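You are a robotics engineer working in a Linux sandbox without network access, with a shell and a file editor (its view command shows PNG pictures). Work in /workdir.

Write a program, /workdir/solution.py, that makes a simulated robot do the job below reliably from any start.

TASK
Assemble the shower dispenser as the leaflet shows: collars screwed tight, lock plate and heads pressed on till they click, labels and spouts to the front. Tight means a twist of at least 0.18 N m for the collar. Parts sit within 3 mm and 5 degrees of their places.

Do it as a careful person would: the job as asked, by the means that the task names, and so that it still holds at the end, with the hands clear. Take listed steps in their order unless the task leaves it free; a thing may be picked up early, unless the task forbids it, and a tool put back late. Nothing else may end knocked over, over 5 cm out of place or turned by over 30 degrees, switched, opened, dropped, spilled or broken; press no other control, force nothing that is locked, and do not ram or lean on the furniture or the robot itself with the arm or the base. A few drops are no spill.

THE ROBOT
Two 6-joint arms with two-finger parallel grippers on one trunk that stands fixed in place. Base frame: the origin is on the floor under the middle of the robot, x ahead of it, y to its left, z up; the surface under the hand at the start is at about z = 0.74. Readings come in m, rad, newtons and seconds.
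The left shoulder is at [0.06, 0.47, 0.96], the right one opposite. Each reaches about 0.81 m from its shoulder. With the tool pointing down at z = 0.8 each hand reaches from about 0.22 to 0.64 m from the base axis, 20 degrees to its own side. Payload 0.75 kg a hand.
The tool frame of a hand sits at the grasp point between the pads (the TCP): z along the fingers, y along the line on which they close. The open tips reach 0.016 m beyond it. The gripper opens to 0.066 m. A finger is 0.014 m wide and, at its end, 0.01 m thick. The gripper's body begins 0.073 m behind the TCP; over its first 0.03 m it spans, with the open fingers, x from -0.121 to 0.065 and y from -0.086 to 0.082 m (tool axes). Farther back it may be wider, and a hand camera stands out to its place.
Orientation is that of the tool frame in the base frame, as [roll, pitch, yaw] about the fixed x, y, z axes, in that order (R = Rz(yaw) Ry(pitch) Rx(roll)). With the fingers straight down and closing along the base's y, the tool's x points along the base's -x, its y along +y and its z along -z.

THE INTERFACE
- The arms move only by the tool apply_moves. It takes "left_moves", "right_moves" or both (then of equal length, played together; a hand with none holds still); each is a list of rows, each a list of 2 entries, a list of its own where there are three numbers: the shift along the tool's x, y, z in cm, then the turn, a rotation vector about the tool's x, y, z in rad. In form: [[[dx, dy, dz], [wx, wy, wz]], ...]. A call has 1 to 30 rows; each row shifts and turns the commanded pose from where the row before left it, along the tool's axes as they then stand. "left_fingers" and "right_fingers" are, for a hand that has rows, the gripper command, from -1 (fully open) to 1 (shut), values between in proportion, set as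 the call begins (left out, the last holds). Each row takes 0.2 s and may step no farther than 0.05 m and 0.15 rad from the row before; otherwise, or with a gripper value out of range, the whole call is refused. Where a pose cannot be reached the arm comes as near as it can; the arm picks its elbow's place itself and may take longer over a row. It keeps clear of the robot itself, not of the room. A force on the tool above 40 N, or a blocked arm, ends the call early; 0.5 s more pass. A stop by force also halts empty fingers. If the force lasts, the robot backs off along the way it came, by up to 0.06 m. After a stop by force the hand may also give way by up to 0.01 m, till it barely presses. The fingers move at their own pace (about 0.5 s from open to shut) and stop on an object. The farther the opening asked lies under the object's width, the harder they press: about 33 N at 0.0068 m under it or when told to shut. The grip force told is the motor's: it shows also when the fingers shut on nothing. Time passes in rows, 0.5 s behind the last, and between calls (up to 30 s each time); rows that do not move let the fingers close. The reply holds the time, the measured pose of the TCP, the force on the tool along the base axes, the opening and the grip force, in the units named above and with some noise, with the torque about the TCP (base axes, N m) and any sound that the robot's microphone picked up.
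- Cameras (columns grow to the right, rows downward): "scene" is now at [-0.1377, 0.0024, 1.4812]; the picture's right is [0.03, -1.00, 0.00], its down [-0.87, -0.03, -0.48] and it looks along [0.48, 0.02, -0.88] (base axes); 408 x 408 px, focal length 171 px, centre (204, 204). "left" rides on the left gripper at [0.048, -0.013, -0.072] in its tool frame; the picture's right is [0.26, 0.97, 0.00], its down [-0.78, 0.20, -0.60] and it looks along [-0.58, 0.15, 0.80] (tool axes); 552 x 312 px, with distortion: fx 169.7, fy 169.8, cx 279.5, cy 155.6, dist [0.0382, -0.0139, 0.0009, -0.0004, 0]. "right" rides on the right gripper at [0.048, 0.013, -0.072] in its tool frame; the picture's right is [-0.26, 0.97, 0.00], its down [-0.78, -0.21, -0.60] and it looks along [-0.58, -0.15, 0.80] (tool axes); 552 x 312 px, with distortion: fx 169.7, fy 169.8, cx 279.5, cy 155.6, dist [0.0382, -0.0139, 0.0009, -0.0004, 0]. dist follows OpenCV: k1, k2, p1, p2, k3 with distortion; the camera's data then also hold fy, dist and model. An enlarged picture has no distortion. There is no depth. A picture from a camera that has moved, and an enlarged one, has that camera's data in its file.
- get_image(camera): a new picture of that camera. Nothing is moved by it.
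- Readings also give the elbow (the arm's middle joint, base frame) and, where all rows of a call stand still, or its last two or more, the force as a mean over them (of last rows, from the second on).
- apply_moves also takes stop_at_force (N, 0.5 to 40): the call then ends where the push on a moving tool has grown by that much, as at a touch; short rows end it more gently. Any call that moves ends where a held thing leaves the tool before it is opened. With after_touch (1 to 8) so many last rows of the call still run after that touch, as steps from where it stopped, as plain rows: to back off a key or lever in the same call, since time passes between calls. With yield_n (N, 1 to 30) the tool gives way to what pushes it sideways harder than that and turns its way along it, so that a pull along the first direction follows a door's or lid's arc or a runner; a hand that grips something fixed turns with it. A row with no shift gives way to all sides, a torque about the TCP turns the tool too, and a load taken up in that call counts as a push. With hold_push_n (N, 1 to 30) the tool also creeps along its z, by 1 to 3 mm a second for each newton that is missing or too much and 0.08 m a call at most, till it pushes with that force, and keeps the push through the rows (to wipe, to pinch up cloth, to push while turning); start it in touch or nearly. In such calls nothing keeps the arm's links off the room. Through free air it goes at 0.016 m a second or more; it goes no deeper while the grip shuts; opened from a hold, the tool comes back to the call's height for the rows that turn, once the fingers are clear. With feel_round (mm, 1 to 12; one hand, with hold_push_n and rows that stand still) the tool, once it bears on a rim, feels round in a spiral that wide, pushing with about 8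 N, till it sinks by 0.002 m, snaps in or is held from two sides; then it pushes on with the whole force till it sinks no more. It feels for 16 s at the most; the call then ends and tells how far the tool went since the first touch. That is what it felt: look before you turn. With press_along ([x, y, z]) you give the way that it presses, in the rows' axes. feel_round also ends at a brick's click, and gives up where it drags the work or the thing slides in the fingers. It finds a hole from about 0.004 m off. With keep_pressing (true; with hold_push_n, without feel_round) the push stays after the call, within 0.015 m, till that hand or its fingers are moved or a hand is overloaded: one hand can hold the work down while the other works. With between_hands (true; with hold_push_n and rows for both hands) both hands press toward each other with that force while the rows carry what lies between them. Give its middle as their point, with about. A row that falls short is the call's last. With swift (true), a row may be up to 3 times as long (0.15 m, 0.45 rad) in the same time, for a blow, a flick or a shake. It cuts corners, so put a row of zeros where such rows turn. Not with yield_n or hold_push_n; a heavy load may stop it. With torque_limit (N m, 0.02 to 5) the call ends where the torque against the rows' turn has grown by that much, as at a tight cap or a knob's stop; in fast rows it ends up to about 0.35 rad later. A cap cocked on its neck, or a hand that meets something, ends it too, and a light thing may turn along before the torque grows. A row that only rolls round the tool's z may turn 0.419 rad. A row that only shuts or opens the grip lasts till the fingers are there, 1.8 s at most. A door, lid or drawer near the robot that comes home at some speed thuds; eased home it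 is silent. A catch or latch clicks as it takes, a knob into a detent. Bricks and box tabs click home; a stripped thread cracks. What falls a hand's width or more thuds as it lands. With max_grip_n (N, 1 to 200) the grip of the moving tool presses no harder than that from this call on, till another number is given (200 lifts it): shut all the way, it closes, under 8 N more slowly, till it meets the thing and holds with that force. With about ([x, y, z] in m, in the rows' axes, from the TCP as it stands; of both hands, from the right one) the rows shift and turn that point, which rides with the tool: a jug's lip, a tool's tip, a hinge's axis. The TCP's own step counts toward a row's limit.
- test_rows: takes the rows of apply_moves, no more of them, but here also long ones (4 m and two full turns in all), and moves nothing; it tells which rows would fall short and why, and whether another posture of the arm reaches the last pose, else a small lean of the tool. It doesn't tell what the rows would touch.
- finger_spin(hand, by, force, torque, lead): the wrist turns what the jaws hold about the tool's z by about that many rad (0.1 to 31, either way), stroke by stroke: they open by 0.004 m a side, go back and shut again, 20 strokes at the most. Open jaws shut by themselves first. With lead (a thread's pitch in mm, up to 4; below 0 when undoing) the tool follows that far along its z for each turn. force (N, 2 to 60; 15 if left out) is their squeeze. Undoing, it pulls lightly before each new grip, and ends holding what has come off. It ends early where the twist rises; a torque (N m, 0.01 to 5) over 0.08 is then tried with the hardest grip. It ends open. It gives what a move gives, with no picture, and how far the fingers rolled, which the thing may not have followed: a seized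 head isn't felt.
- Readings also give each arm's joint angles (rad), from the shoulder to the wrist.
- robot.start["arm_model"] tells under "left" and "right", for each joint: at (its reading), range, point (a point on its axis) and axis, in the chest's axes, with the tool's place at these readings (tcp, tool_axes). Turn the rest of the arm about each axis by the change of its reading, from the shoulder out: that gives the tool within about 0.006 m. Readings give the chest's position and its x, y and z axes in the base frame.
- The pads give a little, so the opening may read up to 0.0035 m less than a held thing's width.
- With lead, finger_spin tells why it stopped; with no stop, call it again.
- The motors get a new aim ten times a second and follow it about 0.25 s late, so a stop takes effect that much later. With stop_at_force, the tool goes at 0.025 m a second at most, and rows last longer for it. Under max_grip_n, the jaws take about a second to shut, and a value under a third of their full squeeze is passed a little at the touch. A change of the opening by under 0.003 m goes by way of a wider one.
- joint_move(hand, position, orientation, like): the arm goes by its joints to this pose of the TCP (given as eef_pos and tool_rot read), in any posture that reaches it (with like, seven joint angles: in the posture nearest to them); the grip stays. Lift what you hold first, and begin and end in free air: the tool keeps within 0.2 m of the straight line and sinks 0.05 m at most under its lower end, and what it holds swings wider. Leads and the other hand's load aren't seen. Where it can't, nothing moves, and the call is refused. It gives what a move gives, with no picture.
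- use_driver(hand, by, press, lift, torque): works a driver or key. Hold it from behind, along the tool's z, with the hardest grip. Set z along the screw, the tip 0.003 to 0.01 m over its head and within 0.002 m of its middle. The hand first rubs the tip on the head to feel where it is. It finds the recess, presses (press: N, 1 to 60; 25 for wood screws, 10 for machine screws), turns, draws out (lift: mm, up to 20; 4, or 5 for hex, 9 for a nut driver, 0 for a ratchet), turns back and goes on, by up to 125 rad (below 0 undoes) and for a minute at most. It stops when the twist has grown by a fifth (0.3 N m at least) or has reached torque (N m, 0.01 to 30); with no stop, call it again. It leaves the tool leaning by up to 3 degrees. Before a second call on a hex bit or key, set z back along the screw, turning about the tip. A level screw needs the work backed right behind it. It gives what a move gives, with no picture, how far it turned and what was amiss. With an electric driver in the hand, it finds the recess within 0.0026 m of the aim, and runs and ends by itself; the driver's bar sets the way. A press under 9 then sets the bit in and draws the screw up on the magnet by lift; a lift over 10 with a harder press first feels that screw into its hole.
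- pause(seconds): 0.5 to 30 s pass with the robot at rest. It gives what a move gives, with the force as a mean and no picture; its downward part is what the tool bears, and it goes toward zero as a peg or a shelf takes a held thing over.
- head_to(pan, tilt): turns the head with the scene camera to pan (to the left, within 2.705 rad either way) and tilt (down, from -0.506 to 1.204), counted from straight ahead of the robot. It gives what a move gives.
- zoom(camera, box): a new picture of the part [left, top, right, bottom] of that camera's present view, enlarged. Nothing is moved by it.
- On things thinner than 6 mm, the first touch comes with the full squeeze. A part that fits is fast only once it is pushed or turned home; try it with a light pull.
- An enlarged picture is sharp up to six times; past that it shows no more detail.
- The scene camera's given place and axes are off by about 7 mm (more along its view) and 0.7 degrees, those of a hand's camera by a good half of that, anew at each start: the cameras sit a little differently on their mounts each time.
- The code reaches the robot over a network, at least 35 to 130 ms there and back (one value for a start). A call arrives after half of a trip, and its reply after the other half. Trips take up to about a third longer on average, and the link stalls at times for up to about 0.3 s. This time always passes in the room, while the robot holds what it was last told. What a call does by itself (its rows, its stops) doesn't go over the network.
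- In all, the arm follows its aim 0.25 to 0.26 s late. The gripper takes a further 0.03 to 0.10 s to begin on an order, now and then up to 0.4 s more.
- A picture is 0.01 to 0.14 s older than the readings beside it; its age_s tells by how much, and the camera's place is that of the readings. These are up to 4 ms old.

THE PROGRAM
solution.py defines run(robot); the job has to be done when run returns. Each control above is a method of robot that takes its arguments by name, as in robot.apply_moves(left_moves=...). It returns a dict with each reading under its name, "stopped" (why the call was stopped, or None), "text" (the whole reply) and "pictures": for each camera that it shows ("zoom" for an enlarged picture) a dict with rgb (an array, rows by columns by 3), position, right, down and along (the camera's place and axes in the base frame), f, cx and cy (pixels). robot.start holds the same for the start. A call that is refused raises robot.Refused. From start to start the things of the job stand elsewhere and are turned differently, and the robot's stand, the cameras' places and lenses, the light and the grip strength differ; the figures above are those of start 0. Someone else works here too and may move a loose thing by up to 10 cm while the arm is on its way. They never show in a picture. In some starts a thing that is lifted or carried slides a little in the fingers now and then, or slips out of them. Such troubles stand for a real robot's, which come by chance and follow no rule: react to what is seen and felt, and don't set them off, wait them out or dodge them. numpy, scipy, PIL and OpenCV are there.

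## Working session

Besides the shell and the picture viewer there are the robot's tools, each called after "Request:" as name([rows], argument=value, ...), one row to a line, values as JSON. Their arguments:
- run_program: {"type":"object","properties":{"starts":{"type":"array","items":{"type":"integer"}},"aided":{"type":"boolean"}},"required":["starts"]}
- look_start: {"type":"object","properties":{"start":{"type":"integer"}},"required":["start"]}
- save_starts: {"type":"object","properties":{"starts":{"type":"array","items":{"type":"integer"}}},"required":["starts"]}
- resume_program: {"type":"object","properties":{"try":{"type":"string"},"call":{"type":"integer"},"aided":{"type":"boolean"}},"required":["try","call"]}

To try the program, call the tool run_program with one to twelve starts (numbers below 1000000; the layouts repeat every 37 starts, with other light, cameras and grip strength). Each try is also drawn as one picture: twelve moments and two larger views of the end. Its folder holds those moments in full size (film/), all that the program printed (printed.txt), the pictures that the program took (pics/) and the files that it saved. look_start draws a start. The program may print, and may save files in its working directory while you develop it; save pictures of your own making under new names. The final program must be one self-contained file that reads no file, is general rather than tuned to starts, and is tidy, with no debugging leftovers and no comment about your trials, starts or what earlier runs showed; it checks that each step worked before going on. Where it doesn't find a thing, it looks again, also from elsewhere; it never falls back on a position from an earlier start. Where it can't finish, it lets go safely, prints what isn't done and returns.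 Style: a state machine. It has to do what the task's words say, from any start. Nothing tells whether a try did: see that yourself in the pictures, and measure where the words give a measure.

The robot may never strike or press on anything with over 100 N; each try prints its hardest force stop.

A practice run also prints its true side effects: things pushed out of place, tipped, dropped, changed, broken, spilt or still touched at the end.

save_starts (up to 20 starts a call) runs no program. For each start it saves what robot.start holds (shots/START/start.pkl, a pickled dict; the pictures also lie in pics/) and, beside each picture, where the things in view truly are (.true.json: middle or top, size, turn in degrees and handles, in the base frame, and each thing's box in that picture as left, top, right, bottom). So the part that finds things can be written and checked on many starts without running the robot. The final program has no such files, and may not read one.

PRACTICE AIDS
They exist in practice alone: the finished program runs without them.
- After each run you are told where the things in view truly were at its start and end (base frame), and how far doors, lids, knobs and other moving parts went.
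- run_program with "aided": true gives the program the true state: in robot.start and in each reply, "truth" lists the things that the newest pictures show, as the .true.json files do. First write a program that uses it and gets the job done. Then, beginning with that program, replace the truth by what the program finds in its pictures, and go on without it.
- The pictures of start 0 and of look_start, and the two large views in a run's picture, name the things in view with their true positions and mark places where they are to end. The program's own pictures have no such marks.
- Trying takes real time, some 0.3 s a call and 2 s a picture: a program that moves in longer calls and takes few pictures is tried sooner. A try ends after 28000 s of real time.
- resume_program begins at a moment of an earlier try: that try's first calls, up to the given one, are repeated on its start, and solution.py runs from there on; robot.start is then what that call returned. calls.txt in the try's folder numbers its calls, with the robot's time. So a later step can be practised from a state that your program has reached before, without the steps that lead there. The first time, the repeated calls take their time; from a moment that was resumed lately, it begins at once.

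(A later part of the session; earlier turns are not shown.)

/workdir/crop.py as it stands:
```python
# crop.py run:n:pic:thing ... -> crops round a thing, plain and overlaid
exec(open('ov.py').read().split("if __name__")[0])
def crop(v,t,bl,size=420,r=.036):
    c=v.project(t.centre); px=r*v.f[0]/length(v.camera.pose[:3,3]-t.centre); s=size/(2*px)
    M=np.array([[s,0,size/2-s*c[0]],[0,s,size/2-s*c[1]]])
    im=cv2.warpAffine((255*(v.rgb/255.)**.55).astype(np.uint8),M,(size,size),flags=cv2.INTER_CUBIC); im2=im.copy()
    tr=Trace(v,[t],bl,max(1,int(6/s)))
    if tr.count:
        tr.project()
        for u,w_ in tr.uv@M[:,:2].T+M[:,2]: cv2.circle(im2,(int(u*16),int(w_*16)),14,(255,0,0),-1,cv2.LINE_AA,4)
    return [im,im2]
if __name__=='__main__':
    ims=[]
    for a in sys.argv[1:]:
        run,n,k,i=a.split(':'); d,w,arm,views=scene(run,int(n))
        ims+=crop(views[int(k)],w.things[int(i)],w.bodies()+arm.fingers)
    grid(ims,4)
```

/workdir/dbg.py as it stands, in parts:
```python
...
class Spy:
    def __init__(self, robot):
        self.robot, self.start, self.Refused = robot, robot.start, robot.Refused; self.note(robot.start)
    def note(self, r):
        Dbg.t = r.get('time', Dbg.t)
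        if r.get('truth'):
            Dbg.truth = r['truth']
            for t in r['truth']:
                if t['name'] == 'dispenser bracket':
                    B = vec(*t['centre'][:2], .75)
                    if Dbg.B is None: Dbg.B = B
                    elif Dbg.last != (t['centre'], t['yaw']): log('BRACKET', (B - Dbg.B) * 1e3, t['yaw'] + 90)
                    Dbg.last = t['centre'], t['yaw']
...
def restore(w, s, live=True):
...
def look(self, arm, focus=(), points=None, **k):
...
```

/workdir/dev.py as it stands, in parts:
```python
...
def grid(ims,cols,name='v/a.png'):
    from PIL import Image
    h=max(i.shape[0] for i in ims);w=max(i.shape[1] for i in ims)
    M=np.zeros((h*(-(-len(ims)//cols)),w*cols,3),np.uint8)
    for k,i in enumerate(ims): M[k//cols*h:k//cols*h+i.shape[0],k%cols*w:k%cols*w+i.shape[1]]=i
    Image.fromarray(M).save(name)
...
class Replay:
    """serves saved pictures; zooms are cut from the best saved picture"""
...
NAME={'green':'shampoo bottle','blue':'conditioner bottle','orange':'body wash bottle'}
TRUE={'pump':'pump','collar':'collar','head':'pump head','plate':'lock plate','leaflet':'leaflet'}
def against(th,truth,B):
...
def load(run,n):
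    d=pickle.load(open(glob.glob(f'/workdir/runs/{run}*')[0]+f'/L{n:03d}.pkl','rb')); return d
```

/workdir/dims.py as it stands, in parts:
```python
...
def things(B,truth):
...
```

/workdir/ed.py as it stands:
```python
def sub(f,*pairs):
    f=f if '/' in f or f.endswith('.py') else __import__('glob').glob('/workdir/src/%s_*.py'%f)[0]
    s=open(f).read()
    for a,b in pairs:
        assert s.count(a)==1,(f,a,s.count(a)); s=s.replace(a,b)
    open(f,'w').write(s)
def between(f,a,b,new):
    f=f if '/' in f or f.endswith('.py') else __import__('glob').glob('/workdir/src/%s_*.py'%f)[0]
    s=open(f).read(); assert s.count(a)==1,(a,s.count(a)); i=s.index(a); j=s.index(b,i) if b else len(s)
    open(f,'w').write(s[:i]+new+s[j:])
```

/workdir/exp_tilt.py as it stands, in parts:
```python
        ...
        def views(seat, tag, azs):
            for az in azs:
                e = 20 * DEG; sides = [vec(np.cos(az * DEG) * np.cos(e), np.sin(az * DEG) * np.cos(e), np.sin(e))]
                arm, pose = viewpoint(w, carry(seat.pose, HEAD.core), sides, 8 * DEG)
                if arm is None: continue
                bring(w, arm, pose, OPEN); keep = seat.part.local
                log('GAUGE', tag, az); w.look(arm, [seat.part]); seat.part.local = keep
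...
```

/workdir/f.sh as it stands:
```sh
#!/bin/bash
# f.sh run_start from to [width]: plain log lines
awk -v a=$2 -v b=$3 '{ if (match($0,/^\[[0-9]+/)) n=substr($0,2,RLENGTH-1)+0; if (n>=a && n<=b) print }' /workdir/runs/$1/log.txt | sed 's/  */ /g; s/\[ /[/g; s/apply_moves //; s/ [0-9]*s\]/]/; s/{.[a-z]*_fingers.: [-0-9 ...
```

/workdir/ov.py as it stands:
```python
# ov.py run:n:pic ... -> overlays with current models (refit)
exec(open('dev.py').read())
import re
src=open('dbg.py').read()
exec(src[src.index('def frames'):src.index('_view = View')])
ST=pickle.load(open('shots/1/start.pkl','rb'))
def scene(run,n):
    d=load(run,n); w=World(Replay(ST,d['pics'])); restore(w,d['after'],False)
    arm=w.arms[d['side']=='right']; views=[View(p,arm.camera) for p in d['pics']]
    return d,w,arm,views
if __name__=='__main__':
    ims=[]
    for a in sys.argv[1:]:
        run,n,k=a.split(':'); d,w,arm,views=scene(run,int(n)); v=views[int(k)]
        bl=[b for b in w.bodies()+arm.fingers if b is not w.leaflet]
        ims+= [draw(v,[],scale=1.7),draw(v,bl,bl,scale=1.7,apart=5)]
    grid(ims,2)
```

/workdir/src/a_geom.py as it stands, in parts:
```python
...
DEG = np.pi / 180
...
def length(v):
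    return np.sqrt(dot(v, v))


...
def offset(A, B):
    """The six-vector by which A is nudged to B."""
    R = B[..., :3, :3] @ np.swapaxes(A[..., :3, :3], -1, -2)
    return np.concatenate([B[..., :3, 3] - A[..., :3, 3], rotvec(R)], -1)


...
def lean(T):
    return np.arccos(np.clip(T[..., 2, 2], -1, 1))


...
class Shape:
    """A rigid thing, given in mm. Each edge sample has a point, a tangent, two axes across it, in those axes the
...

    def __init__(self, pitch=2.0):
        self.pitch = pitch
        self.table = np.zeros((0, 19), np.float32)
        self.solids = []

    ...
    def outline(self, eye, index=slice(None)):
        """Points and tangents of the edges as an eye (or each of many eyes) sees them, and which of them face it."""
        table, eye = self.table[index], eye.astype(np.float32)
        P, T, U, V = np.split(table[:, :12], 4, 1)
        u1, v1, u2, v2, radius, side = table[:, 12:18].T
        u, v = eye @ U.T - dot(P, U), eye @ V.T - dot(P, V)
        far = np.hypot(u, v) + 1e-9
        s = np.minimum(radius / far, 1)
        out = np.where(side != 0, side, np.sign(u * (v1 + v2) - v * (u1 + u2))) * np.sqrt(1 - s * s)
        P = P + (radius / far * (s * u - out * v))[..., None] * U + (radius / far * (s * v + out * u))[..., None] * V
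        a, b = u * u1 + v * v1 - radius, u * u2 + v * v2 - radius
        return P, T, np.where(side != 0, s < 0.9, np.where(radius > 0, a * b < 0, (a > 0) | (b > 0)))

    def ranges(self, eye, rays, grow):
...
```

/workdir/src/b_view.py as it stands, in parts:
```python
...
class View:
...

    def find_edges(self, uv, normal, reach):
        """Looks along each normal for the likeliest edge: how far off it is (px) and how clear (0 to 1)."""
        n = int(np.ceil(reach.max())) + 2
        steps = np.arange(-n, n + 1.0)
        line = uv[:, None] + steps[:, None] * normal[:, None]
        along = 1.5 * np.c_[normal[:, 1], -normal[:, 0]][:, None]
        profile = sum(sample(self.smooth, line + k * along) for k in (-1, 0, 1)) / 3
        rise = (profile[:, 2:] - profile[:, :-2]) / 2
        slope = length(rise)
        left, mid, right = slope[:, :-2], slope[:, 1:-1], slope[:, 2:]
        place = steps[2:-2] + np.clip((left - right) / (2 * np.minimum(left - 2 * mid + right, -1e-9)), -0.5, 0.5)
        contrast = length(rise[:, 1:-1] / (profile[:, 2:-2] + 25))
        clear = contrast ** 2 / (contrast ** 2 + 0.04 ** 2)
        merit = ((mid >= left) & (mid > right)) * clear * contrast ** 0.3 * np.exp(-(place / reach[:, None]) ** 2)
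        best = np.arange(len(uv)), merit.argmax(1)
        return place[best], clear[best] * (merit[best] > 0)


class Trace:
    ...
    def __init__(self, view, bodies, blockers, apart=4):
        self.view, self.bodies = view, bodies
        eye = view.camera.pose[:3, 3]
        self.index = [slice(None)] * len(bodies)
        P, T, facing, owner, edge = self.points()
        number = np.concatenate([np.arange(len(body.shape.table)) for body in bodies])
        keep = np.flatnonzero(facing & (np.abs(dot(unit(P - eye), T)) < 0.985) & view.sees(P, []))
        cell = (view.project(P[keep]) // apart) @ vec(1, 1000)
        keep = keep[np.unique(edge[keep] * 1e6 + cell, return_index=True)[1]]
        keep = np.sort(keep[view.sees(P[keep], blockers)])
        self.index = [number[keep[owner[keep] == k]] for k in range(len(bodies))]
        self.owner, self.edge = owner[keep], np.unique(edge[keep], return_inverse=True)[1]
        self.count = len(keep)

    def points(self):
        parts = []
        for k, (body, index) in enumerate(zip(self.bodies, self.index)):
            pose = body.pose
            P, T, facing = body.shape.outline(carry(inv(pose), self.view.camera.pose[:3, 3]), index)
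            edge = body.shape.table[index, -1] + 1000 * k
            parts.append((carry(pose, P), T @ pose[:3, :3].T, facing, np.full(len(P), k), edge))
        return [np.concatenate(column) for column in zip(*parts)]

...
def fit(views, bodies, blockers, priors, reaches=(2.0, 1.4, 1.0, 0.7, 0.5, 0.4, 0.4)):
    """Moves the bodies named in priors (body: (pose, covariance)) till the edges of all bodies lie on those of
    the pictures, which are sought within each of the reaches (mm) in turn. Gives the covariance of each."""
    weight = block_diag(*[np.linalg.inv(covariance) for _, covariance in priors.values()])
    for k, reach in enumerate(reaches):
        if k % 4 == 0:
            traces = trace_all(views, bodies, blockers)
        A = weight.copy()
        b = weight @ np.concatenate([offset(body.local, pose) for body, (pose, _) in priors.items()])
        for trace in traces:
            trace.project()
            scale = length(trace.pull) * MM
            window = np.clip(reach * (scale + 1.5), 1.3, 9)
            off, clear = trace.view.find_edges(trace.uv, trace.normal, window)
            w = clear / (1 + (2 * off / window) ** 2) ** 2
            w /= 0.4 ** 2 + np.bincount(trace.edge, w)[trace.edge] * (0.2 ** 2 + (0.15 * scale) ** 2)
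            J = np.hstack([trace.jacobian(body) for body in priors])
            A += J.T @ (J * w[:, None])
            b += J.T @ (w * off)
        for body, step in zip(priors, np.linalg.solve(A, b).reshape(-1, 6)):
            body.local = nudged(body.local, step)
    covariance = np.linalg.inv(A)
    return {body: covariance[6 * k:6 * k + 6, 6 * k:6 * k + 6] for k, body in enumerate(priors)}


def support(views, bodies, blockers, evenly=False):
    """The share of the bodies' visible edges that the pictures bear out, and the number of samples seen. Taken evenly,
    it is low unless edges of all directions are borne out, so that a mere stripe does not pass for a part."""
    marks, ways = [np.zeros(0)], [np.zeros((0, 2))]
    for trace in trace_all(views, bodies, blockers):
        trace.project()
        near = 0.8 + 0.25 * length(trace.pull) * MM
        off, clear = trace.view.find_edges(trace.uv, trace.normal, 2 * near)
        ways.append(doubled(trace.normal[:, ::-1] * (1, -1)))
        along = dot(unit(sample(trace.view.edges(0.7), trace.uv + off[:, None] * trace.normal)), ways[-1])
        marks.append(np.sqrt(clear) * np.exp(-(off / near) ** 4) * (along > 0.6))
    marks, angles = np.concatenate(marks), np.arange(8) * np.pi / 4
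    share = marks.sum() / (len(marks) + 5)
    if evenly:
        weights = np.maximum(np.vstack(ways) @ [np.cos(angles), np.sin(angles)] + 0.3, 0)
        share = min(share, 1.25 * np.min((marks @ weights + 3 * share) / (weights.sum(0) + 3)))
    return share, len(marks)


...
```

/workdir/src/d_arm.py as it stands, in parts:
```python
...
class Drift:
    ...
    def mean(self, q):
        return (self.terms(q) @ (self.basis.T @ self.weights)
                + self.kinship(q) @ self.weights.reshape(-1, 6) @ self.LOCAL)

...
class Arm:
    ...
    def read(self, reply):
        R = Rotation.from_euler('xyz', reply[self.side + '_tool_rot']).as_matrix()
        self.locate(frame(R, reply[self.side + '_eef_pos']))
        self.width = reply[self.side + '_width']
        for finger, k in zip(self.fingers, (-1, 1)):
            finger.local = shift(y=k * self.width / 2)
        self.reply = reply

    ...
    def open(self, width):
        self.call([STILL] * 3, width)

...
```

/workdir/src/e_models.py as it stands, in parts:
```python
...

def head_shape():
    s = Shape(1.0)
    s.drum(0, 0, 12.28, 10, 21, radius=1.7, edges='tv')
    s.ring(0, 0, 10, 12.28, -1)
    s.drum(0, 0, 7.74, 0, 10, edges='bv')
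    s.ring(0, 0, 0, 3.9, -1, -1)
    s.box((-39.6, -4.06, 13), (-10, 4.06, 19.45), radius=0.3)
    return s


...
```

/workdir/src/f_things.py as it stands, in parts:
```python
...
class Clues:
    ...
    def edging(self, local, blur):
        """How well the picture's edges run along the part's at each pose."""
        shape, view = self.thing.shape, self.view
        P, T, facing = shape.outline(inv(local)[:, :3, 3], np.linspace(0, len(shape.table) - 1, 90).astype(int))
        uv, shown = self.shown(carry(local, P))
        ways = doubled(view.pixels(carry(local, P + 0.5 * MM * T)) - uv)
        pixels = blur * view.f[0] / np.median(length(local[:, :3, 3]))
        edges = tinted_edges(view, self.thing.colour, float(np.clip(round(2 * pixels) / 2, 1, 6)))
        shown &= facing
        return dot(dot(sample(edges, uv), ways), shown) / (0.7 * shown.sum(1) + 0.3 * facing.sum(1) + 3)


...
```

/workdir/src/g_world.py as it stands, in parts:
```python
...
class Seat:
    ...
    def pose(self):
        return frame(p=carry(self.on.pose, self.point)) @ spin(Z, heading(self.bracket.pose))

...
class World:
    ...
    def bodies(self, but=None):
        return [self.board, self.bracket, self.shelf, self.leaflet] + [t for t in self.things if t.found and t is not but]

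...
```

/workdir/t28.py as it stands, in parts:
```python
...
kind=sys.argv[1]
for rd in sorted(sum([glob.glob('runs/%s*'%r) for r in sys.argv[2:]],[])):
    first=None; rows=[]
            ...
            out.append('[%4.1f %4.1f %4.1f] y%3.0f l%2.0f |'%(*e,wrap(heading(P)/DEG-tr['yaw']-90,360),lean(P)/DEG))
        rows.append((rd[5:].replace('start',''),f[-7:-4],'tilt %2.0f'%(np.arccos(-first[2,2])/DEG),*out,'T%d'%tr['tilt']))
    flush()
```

```bash
cd /workdir && grep -H "slipped\|thud\|heard: pop" runs/02*/log.txt | sed 's/  */ /g' | cut -c1-150 | head -12; for x in "031_start111 24" "031_start117 75" "031_start125 149" "031_start125 285" "031_start125 358" "031_start130 107" "031_start130 343" "031_start117 763" "031_start117 790"; do set -- $x; echo "-- $x"; ./f.sh $1 $(($2-9)) $2 150 | grep "STATE\| cr \|RELOC" | tail -5; done
```

```text
runs/026_start13/log.txt:[403 784s] TROUBLE Trouble('the part has slipped in the right hand')
runs/026_start13/log.txt:[636 1323s] TROUBLE Trouble('the part has slipped in the left hand')
runs/026_start13/log.txt:[666 1401s] TROUBLE Trouble('the part has slipped in the left hand')
runs/026_start2/log.txt:[595 1100s] TROUBLE Trouble('the part has slipped in the left hand')
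runs/026_start2/log.txt:[622 1165s] TROUBLE Trouble('the part has slipped in the left hand')
runs/026_start4/log.txt:[1454 2082s] apply_moves r 3 {'right_fingers': -0.24242424242424243} F [-1.6 -4.9 -3.3] M 0.07 w 41.0 g 0 heard: thud
runs/026_start4/log.txt:[1539 2256s] apply_moves l 5 F [ 1.2 -2.8 -8.1] M 0.00 w 23.2 g 32 heard: pop
runs/026_start6/log.txt:[506 1149s] TROUBLE Trouble('the part has slipped in the left hand')
runs/026_start6/log.txt:[537 1227s] TROUBLE Trouble('the part has slipped in the left hand')
runs/026_start6/log.txt:[566 1304s] TROUBLE Trouble('the part has slipped in the left hand')
runs/026_start6/log.txt:[595 1380s] TROUBLE Trouble('the part has slipped in the left hand')
-- 031_start111 24
[22] STATE check green bottle
[24] RELOCATED green bottle [7.2 0.6 -10.3 -8.5 -1.4 -0.4]
[24] green bottle cr 0.74 c[293.8 194. 11.9] yaw -112.6 lean 91.3 TRUE c[291. 194. 15.] yaw -66.0 tilt 90 err [2.8 0. -3.1] 
[24] STATE inspect blue bottle
-- 031_start117 75
[71] STATE inspect orange bottle
[73] STATE check orange bottle
[75] RELOCATED orange bottle [6.1 -2.2 -7.4 1. -1.4 1.4]
[75] orange bottle cr 0.92 c[274.5 168.3 27.3] yaw 2.7 lean 75.8 TRUE c[273. 168. 27.] yaw -88.0 tilt 75 err [1.5 0.3 0.3] 
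[75] STATE inspect blue bottle
-- 031_start125 149
[141] orange bottle cr 0.87 c[-77.1 374.6 53.7] yaw -151.6 lean 0.2 TRUE c[-77. 375. 53.] yaw -152.0 tilt 0 err [-0.1 -0.4 0.7] 
[144] STATE carry orange bottle
[149] RELOCATED orange bottle [-0.2 -0.5 7. -0.3 0.1 2.7]
[149] orange bottle cr 0.88 c[5.2 -68.4 104.5] yaw 0.0 lean 0.3 TRUE c[5. -68. 103.] yaw 0.0 tilt 1 err [0.2 -0.4 1.5] inhand [-12. -0.3 75.3 9.9 0.5 
-- 031_start125 285
[281] blue bottle cr 0.26 c[1. -0.7 61.7] yaw 0.2 lean 0.9 TRUE c[2. -2. 63.] yaw 0.0 tilt 4 err [-1. 1.3 -1.3] 
[283] STATE check pump
[285] RELOCATED pump [-6. 5.1 0.1 0.3 2.2 0. ]
[285] pump cr 0.55 c[-0.6 0.5 86.8] yaw -75.0 lean 0.5 TRUE c[-1. 0. 86.] yaw -73.0 tilt 0 err [0.4 0.5 0.8] 
[285] STATE take 
-- 031_start125 358
[356] collar cr 0.03 c[-5.3 -255.1 7.9] yaw -0.0 lean 0.1 TRUE c[38. -262. 8.] yaw 1.0 tilt 0 err [-43.3 6.9 -0.1] 
[358] RELOCATED collar [7.2 -5.6 -3.2 -2.2 1.1 0. ]
[358] collar cr 0.05 c[38.2 -268.2 7.7] yaw -0.0 lean 0.0 TRUE c[70. -268. 8.] yaw -1.0 tilt 0 err [-31.8 -0.2 -0.3] 
[358] STATE survey collar
-- 031_start130 107
[99] STATE carry orange bottle
[107] RELOCATED orange bottle [1.6 -0.4 -5.8 0.1 -2.7 -1.1]
[107] orange bottle cr 0.90 c[6.9 -62.1 102.7] yaw 2.0 lean 1.6 TRUE c[7. -63. 102.] yaw 2.0 tilt 1 err [-0.1 0.9 0.7] inhand [-65.6 -0.8 88.5 36.8 0.
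-- 031_start130 343
[339] orange bottle cr 0.32 c[0.5 -65.7 62. ] yaw 0.1 lean 0.2 TRUE c[1. -66. 62.] yaw 0.0 tilt 3 err [-0.5 0.3 0. ] 
[341] STATE check pump
[343] RELOCATED pump [-3.3 5.1 0.4 1. -0.1 0. ]
[343] pump cr 0.58 c[0.7 -64.5 87.3] yaw -60.3 lean 0.9 TRUE c[1. -65. 86.] yaw -62.0 tilt 0 err [-0.3 0.5 1.3] 
[343] STATE take 
-- 031_start117 763
[757] STATE check plate
[759] plate cr 0.62 c[-0.6 -0.6 110.8] yaw -0.8 lean 3.3 TRUE c[1. -2. 105.] yaw 0.0 tilt 0 err [-1.6 1.4 5.8] 
[759] STATE fasten 
[763] RELOCATED plate [1.5 0.3 -5.8 2.7 -0.6 0.8]
[763] plate cr 0.69 c[1. -0.3 104.8] yaw -0.2 lean 0.9 TRUE c[1. -2. 105.] yaw 0.0 tilt 0 err [-0. 1.7 -0.2] 
-- 031_start117 790
[784] head cr 0.90 c[146. -276. 22.5] yaw -0.2 lean 0.1 TRUE c[147. -275. 22.] yaw 0.0 tilt 0 err [-1. -1. 0.5] 
[788] RELOCATED head [-2. -0.4 -2.4 -0.6 4.9 -0.5]
[788] head cr 0.41 c[146. -276.2 21.8] yaw -0.4 lean 0.1 TRUE c[147. -275. 22.] yaw 0.0 tilt 0 err [-1. -1.2 -0.2] 
[790] RELOCATED head [-2.2 -0.6 0.4 -2.9 10. 0.5]
[790] head cr 0.80 c[142.5 -275.9 14.6] yaw 1.5 lean 17.6 TRUE c[147. -275. 22.] yaw 0.0 tilt 0 err [-4.5 -0.9 -7.4] 
```

```bash
cd /workdir && cat dev.py | head -70; cat > t29.py <<'E'
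# chain-replay of held-head looks
exec(open('ov.py').read().split("if __name__")[0])
import glob
for a in sys.argv[1:]: exec(a)
def chains():
    for rd in sorted(sum([glob.glob('runs/%s*'%r) for r in ('028','030','031')],[])):
        ch=[]
        for f in sorted(glob.glob(rd+'/L*.pkl')):
            try: d=pickle.load(open(f,'rb'))
            except Exception: continue
            i=d['focus'][0] if d['focus'] else 0; b=d['before']['things'][i]
            if i>=10 and b[5] in (0,1) and d['truth']:
                ch.append((f,d))
            else:
                if ch: yield rd,ch
                ch=[]
        if ch: yield rd,ch
if not os.path.exists('ch.pkl'):
    out=[]
    for rd,ch in chains():
        z=[(d['after']['arms'][d['side']=='right']['tool']@d['after']['things'][d['focus'][0]][4])[2,3] for f,d in ch]
        k=next((j for j,h in enumerate(z) if h<0.139),len(ch))
        if '125' in rd and '126' in ch[0][0]: k=2
        if k: out.append([f for f,d in ch[:min(k,5)]])
    pickle.dump(out,open('ch.pkl','wb'))
E=[]
for ch in pickle.load(open('ch.pkl','rb')):
    state=None; line=''
    for f in ch:
        d=pickle.load(open(f,'rb')); w=World(Replay(ST,d['pics']))
        if '/030' in f: w.steps=[[s[min(1,len(s)-1)]] for s in w.steps]; w.seats=sum(w.steps,[])
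        restore(w,d['before'],False); arm=w.arms[d['side']=='right']; arm.read_camera=lambda told:None
        focus=[w.things[i] for i in d['focus']]; t=focus[0]
        if state is None: first=t.local; state=first,(DOUBT if 'DOUBT' in globals() else t.doubt)
        t.local,t.doubt=state
        w.look(arm,focus,d['points']); state=t.local,t.doubt
        tr=min([x for x in d['truth'] if x['name']=='pump head'],key=lambda x:length(t.centre+d['B']-x['centre']))
        br=[x for x in d['truth'] if x['name']=='dispenser bracket']
        be=(w.bracket.local[:3,3]+d['B']-br[0]['centre'])*(1,1,0) if br else 0
        e=(t.centre+d['B']-tr['centre']-be)*1e3; o=offset(first,t.local)*U
        line+=' %.2f/%2.0f'%(t.credit,np.arccos(min(1,first[:3,2]@t.local[:3,2]))/DEG)
    dl=lean(t.pose)/DEG-tr['tilt']; E.append([*e,dl,t.credit])
    print(f[5:-4].replace('start',''),'tilt %2.0f'%(np.arccos(-first[2,2])/DEG),'e',np.round(e,1),'lean %.0f T%d'%(lean(t.pose)/DEG,tr['tilt']),line)
E=np.array(E); print('rms',np.sqrt((E**2).mean(0)),'mean',E.mean(0))
E
python t29.py
```

```text
import glob,pickle,time,sys,os
for f in sorted(glob.glob('/workdir/src/[a-y]_*.py')): exec(compile(open(f).read(),f,'exec'))
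np.set_printoptions(precision=2,suppress=True,linewidth=180)
U=np.repeat([1e3,1/DEG],3)
def draw(view,bodies,blockers=None,scale=2,gamma=0.7,apart=3,im=None,color=(255,0,0)):
    if im is None: im=cv2.resize((255*(view.rgb/255.)**gamma).astype(np.uint8),None,fx=scale,fy=scale,interpolation=cv2.INTER_CUBIC)
    if not bodies: return im
    t=Trace(view,bodies,bodies if blockers is None else blockers,apart)
    if t.count:
        t.project()
        for u,v in (t.uv+0.5)*scale-0.5: cv2.circle(im,(int(round(u*16)),int(round(v*16))),14,color,-1,cv2.LINE_AA,4)
    return im
def grid(ims,cols,name='v/a.png'):
    from PIL import Image
    h=max(i.shape[0] for i in ims);w=max(i.shape[1] for i in ims)
    M=np.zeros((h*(-(-len(ims)//cols)),w*cols,3),np.uint8)
    for k,i in enumerate(ims): M[k//cols*h:k//cols*h+i.shape[0],k%cols*w:k%cols*w+i.shape[1]]=i
    Image.fromarray(M).save(name)
SURVEY=[f'runs/012_start{s}' for s in(37,38,39,40)]+[f'runs/013_start{s}' for s in(43,45,46,48,52,54,55,58,61,64,65,70)]
def schur(views,bodies,blockers,priors,variants,reach=.4,scale_b=.15):
    """variants: list of dict old_shape->new_shape (1e-3 step). returns A,b on params"""
    n=6*len(priors); m=len(variants); A=np.zeros((n+m,n+m)); b=np.zeros(n+m)
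    if n:
        A[:n,:n]=block_diag(*[np.linalg.inv(c) for _,c in priors.values()])
        b[:n]=A[:n,:n]@np.concatenate([offset(body.local,p) for body,(p,_) in priors.items()])
    for tr in trace_all(views,bodies,blockers):
        tr.project(); scale=length(tr.pull)*MM; window=np.clip(reach*(scale+1.5),1.3,9)
        off,clear=tr.view.find_edges(tr.uv,tr.normal,window); w=clear/(1+(2*off/window)**2)**2
        w/=.4**2+np.bincount(tr.edge,w)[tr.edge]*(.2**2+(scale_b*scale)**2)
        cols=[]
        for var in variants:
            old=[x.shape for x in bodies]
            if not any(s in var for s in old): cols.append(np.zeros(tr.count)); continue
            for x in bodies: x.shape=var.get(x.shape,x.shape)
            cols.append(np.sum((tr.points()[0]-tr.P)*tr.pull,1)/1e-2)
            for x,s in zip(bodies,old): x.shape=s
        J=np.hstack([tr.jacobian(x) for x in priors]+[np.array(cols).T]); A+=J.T@(J*w[:,None]); b+=J.T@(w*off)
    if not n: return A,b
    K=np.linalg.solve(A[:n,:n],A[:n,n:]).T
    return A[n:,n:]-K@A[:n,n:],b[n:]-K@b[:n]
class Replay:
    """serves saved pictures; zooms are cut from the best saved picture"""
    def __init__(self,start,pics): self.start=start; self.pics=pics
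    def get_image(self,camera): return {'pictures':{camera:self.pics[0]}}
    def zoom(self,camera,box):
        w=View(self.pics[0],Body()); W,H=w.size.astype(int); k=W/(box[2]-box[0])
        p=dict(self.pics[0]); p.pop('dist',None); p.pop('fy',None); p['f']=w.f[0]*k; p['cx']=(p['cx']-box[0])*k; p['cy']=(p['cy']-box[1])*k
        z=View(p,Body()); v,u=np.mgrid[:H,:W]; rays=z.rays(np.c_[u.ravel(),v.ravel()]); out=np.zeros((H*W,3),np.uint8)
        for q in sorted(self.pics,key=lambda q:q['f']):
            s=View(q,Body()); uv=s.pixels(rays); ok=s.holds(uv,0); out[ok]=sample(s.rgb,uv)[ok]
        p['rgb']=out.reshape(H,W,3); return {'pictures':{'zoom':p}}
NAME={'green':'shampoo bottle','blue':'conditioner bottle','orange':'body wash bottle'}
TRUE={'pump':'pump','collar':'collar','head':'pump head','plate':'lock plate','leaflet':'leaflet'}
def against(th,truth,B):
    c=[t for t in truth if t['name']==(NAME[th.colour] if th.kind is BOTTLE else TRUE[th.kind.name])]
    if not c: return None
    tr=min(c,key=lambda t:length(th.centre+B-t['centre']))
    return (th.centre+B-tr['centre'])*1e3,round(lean(th.pose)/DEG),tr['tilt'],round(wrap(heading(th.pose)-(tr['yaw']+90)*DEG,th.kind.period or 1e-3)/DEG),tr
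def load(run,n):
    d=pickle.load(open(glob.glob(f'/workdir/runs/{run}*')[0]+f'/L{n:03d}.pkl','rb')); return d
028_85/L134 tilt 30 e [0.5 0.3 0.7] lean 0 T1  0.69/ 1 0.76/ 2 0.63/ 2 0.83/ 2
028_91/L118 tilt 20 e [-0.7  0.8 -0.9] lean 1 T2  0.74/ 2 0.74/ 3 0.80/ 3 0.80/ 3 0.76/ 4
030_1/L044 tilt  0 e [0.6 0.6 0.1] lean 1 T3  0.71/ 2 0.57/ 3 0.77/ 4 0.74/ 4
030_4/L052 tilt 20 e [-0.9 -0.2  0.1] lean 1 T4  0.79/ 5 0.76/ 4 0.70/ 4 0.80/ 4 0.80/ 5
030_5/L050 tilt 30 e [-0.   0.5  0.9] lean 1 T0  0.70/ 1 0.68/ 2 0.65/ 2
031_111/L109 tilt  0 e [ 0.5 -0.1 -1.3] lean 0 T5  0.73/ 4 0.69/ 4 0.76/ 4 0.74/ 4 0.60/ 4
031_111/L116 tilt  0 e [-0.3 -0.3  0.7] lean 1 T4  0.74/ 3 0.79/ 3 0.77/ 4 0.80/ 4
031_111/L129 tilt 10 e [0.1 0.5 0.6] lean 0 T1  0.75/ 1 0.83/ 1 0.80/ 1 0.78/ 1
031_117/L119 tilt 30 e [ 0.   0.8 -0.4] lean 1 T1  0.62/ 1 0.62/ 1 0.62/ 2 0.62/ 2 0.58/ 2
031_117/L148 tilt 20 e [-1.  -0.2  0.5] lean 0 T0  0.74/ 1 0.70/ 2 0.68/ 2 0.72/ 2
031_117/L158 tilt 40 e [-0.9 -0.2 -1. ] lean 1 T6  0.54/ 5 0.56/ 6 0.54/ 7
031_125/L115 tilt 30 e [-1.8  0.4 -4.4] lean 0 T9  0.63/ 5 0.69/ 6 0.88/ 8 0.89/ 8 0.87/ 8
031_125/L127 tilt 30 e [-0.6  0.2  0.4] lean 0 T2  0.53/ 1 0.66/ 2
031_130/L104 tilt 10 e [ 0.5  0.4 -0. ] lean 0 T0  0.82/ 1 0.81/ 1 0.79/ 1 0.78/ 1
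031_130/L110 tilt 10 e [ 0.5  0.3 -0.1] lean 0 T1  0.84/ 1 0.81/ 2 0.86/ 2
031_130/L116 tilt 20 e [0.2 0.4 0.6] lean 1 T1  0.81/ 1 0.81/ 1 0.80/ 2
rms [0.73 0.44 1.28 3.14 0.74] mean [-0.22  0.26 -0.23 -1.98  0.74]
```

```bash
cd /workdir && cat > e3.py <<'E'
from ed import *
sub('a',("""    def __init__(self, pitch=2.0):
        self.pitch = pitch
""","""    def __init__(self, pitch=2.0, dark=False):
        self.pitch, self.dark = pitch, dark
"""),
("""        \"\"\"Points and tangents of the edges as an eye (or each of many eyes) sees them, and which of them face it.\"\"\"""",
"""        \"\"\"Points and tangents of the edges as an eye (or each of many eyes) sees them, which of them face it, and
        to which side of a dark shape's contour it gets lighter.\"\"\""""),
("""        return P, T, np.where(side != 0, s < 0.9, np.where(radius > 0, a * b < 0, (a > 0) | (b > 0)))
""","""        contour = np.where(side != 0, s < 0.9, a * b < 0)
        return P, T, contour | (radius == 0) & (a > 0), np.sign(out) * contour * self.dark
"""))
sub('e',("""def head_shape():
    s = Shape(1.0)""","""def head_shape():
    s = Shape(1.0, dark=True)"""))
sub('f',("P, T, facing = shape.outline(","P, T, facing, _ = shape.outline("))
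sub('b',("""    def find_edges(self, uv, normal, reach):
        \"\"\"Looks along each normal for the likeliest edge: how far off it is (px) and how clear (0 to 1).\"\"\"""",
"""    def find_edges(self, uv, normal, lighter, reach):
        \"\"\"Looks along each normal for the likeliest edge: how far off it is (px) and how clear (0 to 1). One that
        gets lighter to the wrong side is rather a gleam's.\"\"\""""),
("""        clear = contrast ** 2 / (contrast ** 2 + 0.04 ** 2)
""","""        clear = contrast ** 2 / (contrast ** 2 + 0.04 ** 2)
        clear *= np.where(lighter[:, None] * rise[:, 1:-1].sum(2) < 0, WRONG, 1)
"""),
("P, T, facing, owner, edge = self.points()","P, T, facing, lighter, owner, edge = self.points()"),
("        self.count = len(keep)\n","        self.lighter, self.count = lighter[keep], len(keep)\n"),
("P, T, facing = body.shape.outline(","P, T, *sides = body.shape.outline("),
("T @ pose[:3, :3].T, facing, np.full","T @ pose[:3, :3].T, *sides, np.full"),
("find_edges(trace.uv, trace.normal, window)","find_edges(trace.uv, trace.normal, trace.lighter, window)"),
("find_edges(trace.uv, trace.normal, 2 * near)","find_edges(trace.uv, trace.normal, trace.lighter, 2 * near)"))
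E
python e3.py; python t29.py WRONG=0.15; python t29.py WRONG=0.02 | tail -1;  python t29.py WRONG=0.15 "DOUBT=spread(1.5,.7,1.5,.7,.7,1.5)"
```

```text
028_85/L134 tilt 30 e [0.5 0.3 0.7] lean 0 T1  0.65/ 1 0.73/ 2 0.61/ 2 0.81/ 2
028_91/L118 tilt 20 e [-0.7  0.9 -0.9] lean 0 T2  0.70/ 2 0.69/ 3 0.73/ 3 0.73/ 3 0.68/ 4
030_1/L044 tilt  0 e [ 0.6  1.  -0.1] lean 4 T3  0.41/ 1 0.41/ 1 0.32/ 1 0.32/ 1
030_4/L052 tilt 20 e [-1.  -0.1  0.8] lean 3 T4  0.75/ 1 0.69/ 1 0.69/ 1 0.72/ 2 0.74/ 2
030_5/L050 tilt 30 e [-0.   0.6  0.8] lean 1 T0  0.68/ 1 0.67/ 1 0.63/ 2
031_111/L109 tilt  0 e [ 0.4  0.  -1.3] lean 1 T5  0.71/ 4 0.63/ 4 0.76/ 4 0.75/ 4 0.61/ 4
031_111/L116 tilt  0 e [-0.2 -0.3  0.8] lean 1 T4  0.69/ 3 0.71/ 3 0.75/ 3 0.75/ 4
031_111/L129 tilt 10 e [-0.2  0.8 -0.2] lean 1 T1  0.66/ 0 0.51/ 0 0.49/ 1 0.55/ 1
031_117/L119 tilt 30 e [ 0.   0.7 -0.4] lean 1 T1  0.59/ 0 0.59/ 1 0.61/ 1 0.61/ 2 0.57/ 2
031_117/L148 tilt 20 e [-2.2 -0.3 -0.3] lean 1 T0  0.55/ 2 0.47/ 4 0.49/ 4 0.51/ 3
031_117/L158 tilt 40 e [-1.1 -0.2 -0.4] lean 6 T6  0.57/ 1 0.57/ 2 0.57/ 2
031_125/L115 tilt 30 e [-0.5 -0.2  0.2] lean 8 T9  0.69/ 1 0.73/ 1 0.87/ 2 0.87/ 2 0.85/ 2
031_125/L127 tilt 30 e [-0.7  0.2  0.1] lean 0 T2  0.53/ 1 0.66/ 2
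031_130/L104 tilt 10 e [ 0.2  0.4 -0.5] lean 1 T0  0.77/ 1 0.78/ 1 0.78/ 1 0.79/ 1
031_130/L110 tilt 10 e [ 0.2  0.8 -1.1] lean 2 T1  0.72/ 0 0.74/ 0 0.74/ 0
031_130/L116 tilt 20 e [0.1 0.7 0.5] lean 1 T1  0.66/ 0 0.60/ 1 0.55/ 1
rms [0.76 0.56 0.68 1.6  0.66] mean [-0.29  0.34 -0.09 -0.51  0.65]
rms [0.8  0.6  0.73 1.71 0.65] mean [-0.3   0.36 -0.14 -0.37  0.63]
028_85/L134 tilt 30 e [0.5 0.3 0.8] lean 1 T1  0.65/ 1 0.72/ 1 0.61/ 1 0.80/ 2
028_91/L118 tilt 20 e [-0.7  1.1 -0.9] lean 1 T2  0.70/ 1 0.70/ 1 0.74/ 2 0.72/ 2 0.69/ 2
030_1/L044 tilt  0 e [ 0.6  1.  -0.1] lean 4 T3  0.43/ 0 0.41/ 1 0.32/ 1 0.35/ 1
030_4/L052 tilt 20 e [-1.  -0.   0.8] lean 4 T4  0.75/ 1 0.70/ 1 0.68/ 1 0.73/ 1 0.74/ 1
030_5/L050 tilt 30 e [-0.   0.6  0.8] lean 1 T0  0.66/ 0 0.66/ 1 0.63/ 1
031_111/L109 tilt  0 e [ 0.2 -0.1 -1. ] lean 1 T5  0.62/ 1 0.69/ 2 0.67/ 2 0.69/ 3 0.53/ 3
031_111/L116 tilt  0 e [-0.3 -0.4  0.8] lean 1 T4  0.67/ 0 0.69/ 1 0.75/ 4 0.75/ 4
031_111/L129 tilt 10 e [-0.2  0.9 -0.1] lean 1 T1  0.66/ 0 0.50/ 0 0.49/ 0 0.55/ 1
031_117/L119 tilt 30 e [ 0.   0.9 -0.4] lean 1 T1  0.59/ 0 0.60/ 0 0.61/ 1 0.60/ 1 0.58/ 1
031_117/L148 tilt 20 e [-2.2 -0.3 -0.3] lean 1 T0  0.55/ 2 0.46/ 4 0.49/ 4 0.51/ 3
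031_117/L158 tilt 40 e [-1.1 -0.  -0.4] lean 6 T6  0.56/ 0 0.56/ 1 0.58/ 1
031_125/L115 tilt 30 e [-0.5 -0.1  0.2] lean 8 T9  0.69/ 0 0.73/ 1 0.86/ 1 0.87/ 1 0.85/ 1
031_125/L127 tilt 30 e [-0.8  0.3 -0. ] lean 1 T2  0.53/ 1 0.65/ 1
031_130/L104 tilt 10 e [ 0.2  0.4 -0.5] lean 1 T0  0.78/ 0 0.77/ 1 0.76/ 1 0.78/ 1
031_130/L110 tilt 10 e [ 0.2  0.8 -1.2] lean 2 T1  0.73/ 0 0.72/ 0 0.74/ 1
031_130/L116 tilt 20 e [0.1 0.8 0.5] lean 2 T1  0.65/ 0 0.60/ 0 0.56/ 0
rms [0.76 0.61 0.66 1.37 0.66] mean [-0.31  0.38 -0.08 -0.31  0.64]
```

```bash
cd /workdir && cat > t30.py <<'E'
exec(open('crop.py').read().rsplit("if __name__",1)[0]); WRONG=.15
ims=[]
for a in sys.argv[1:]:
    run,n=a.split(':'); d,w,arm,views=scene(run,int(n)); t=w.things[d['focus'][0]]; bl=w.bodies()+arm.fingers
    ims+=crop(views[-1],t,bl,460,.03)
grid(ims,4)
E
sed -i "s|glob.glob(f'/workdir/runs/{run}\*')\[0\]|sorted(glob.glob(f'/workdir/runs/{run}*'))[0]|" dev.py; python t30.py 030_start1:43 031_start117:148 031_start111:109 031_start111:116 031_start130:116 031_start117:158
```

```text
(no output)
```

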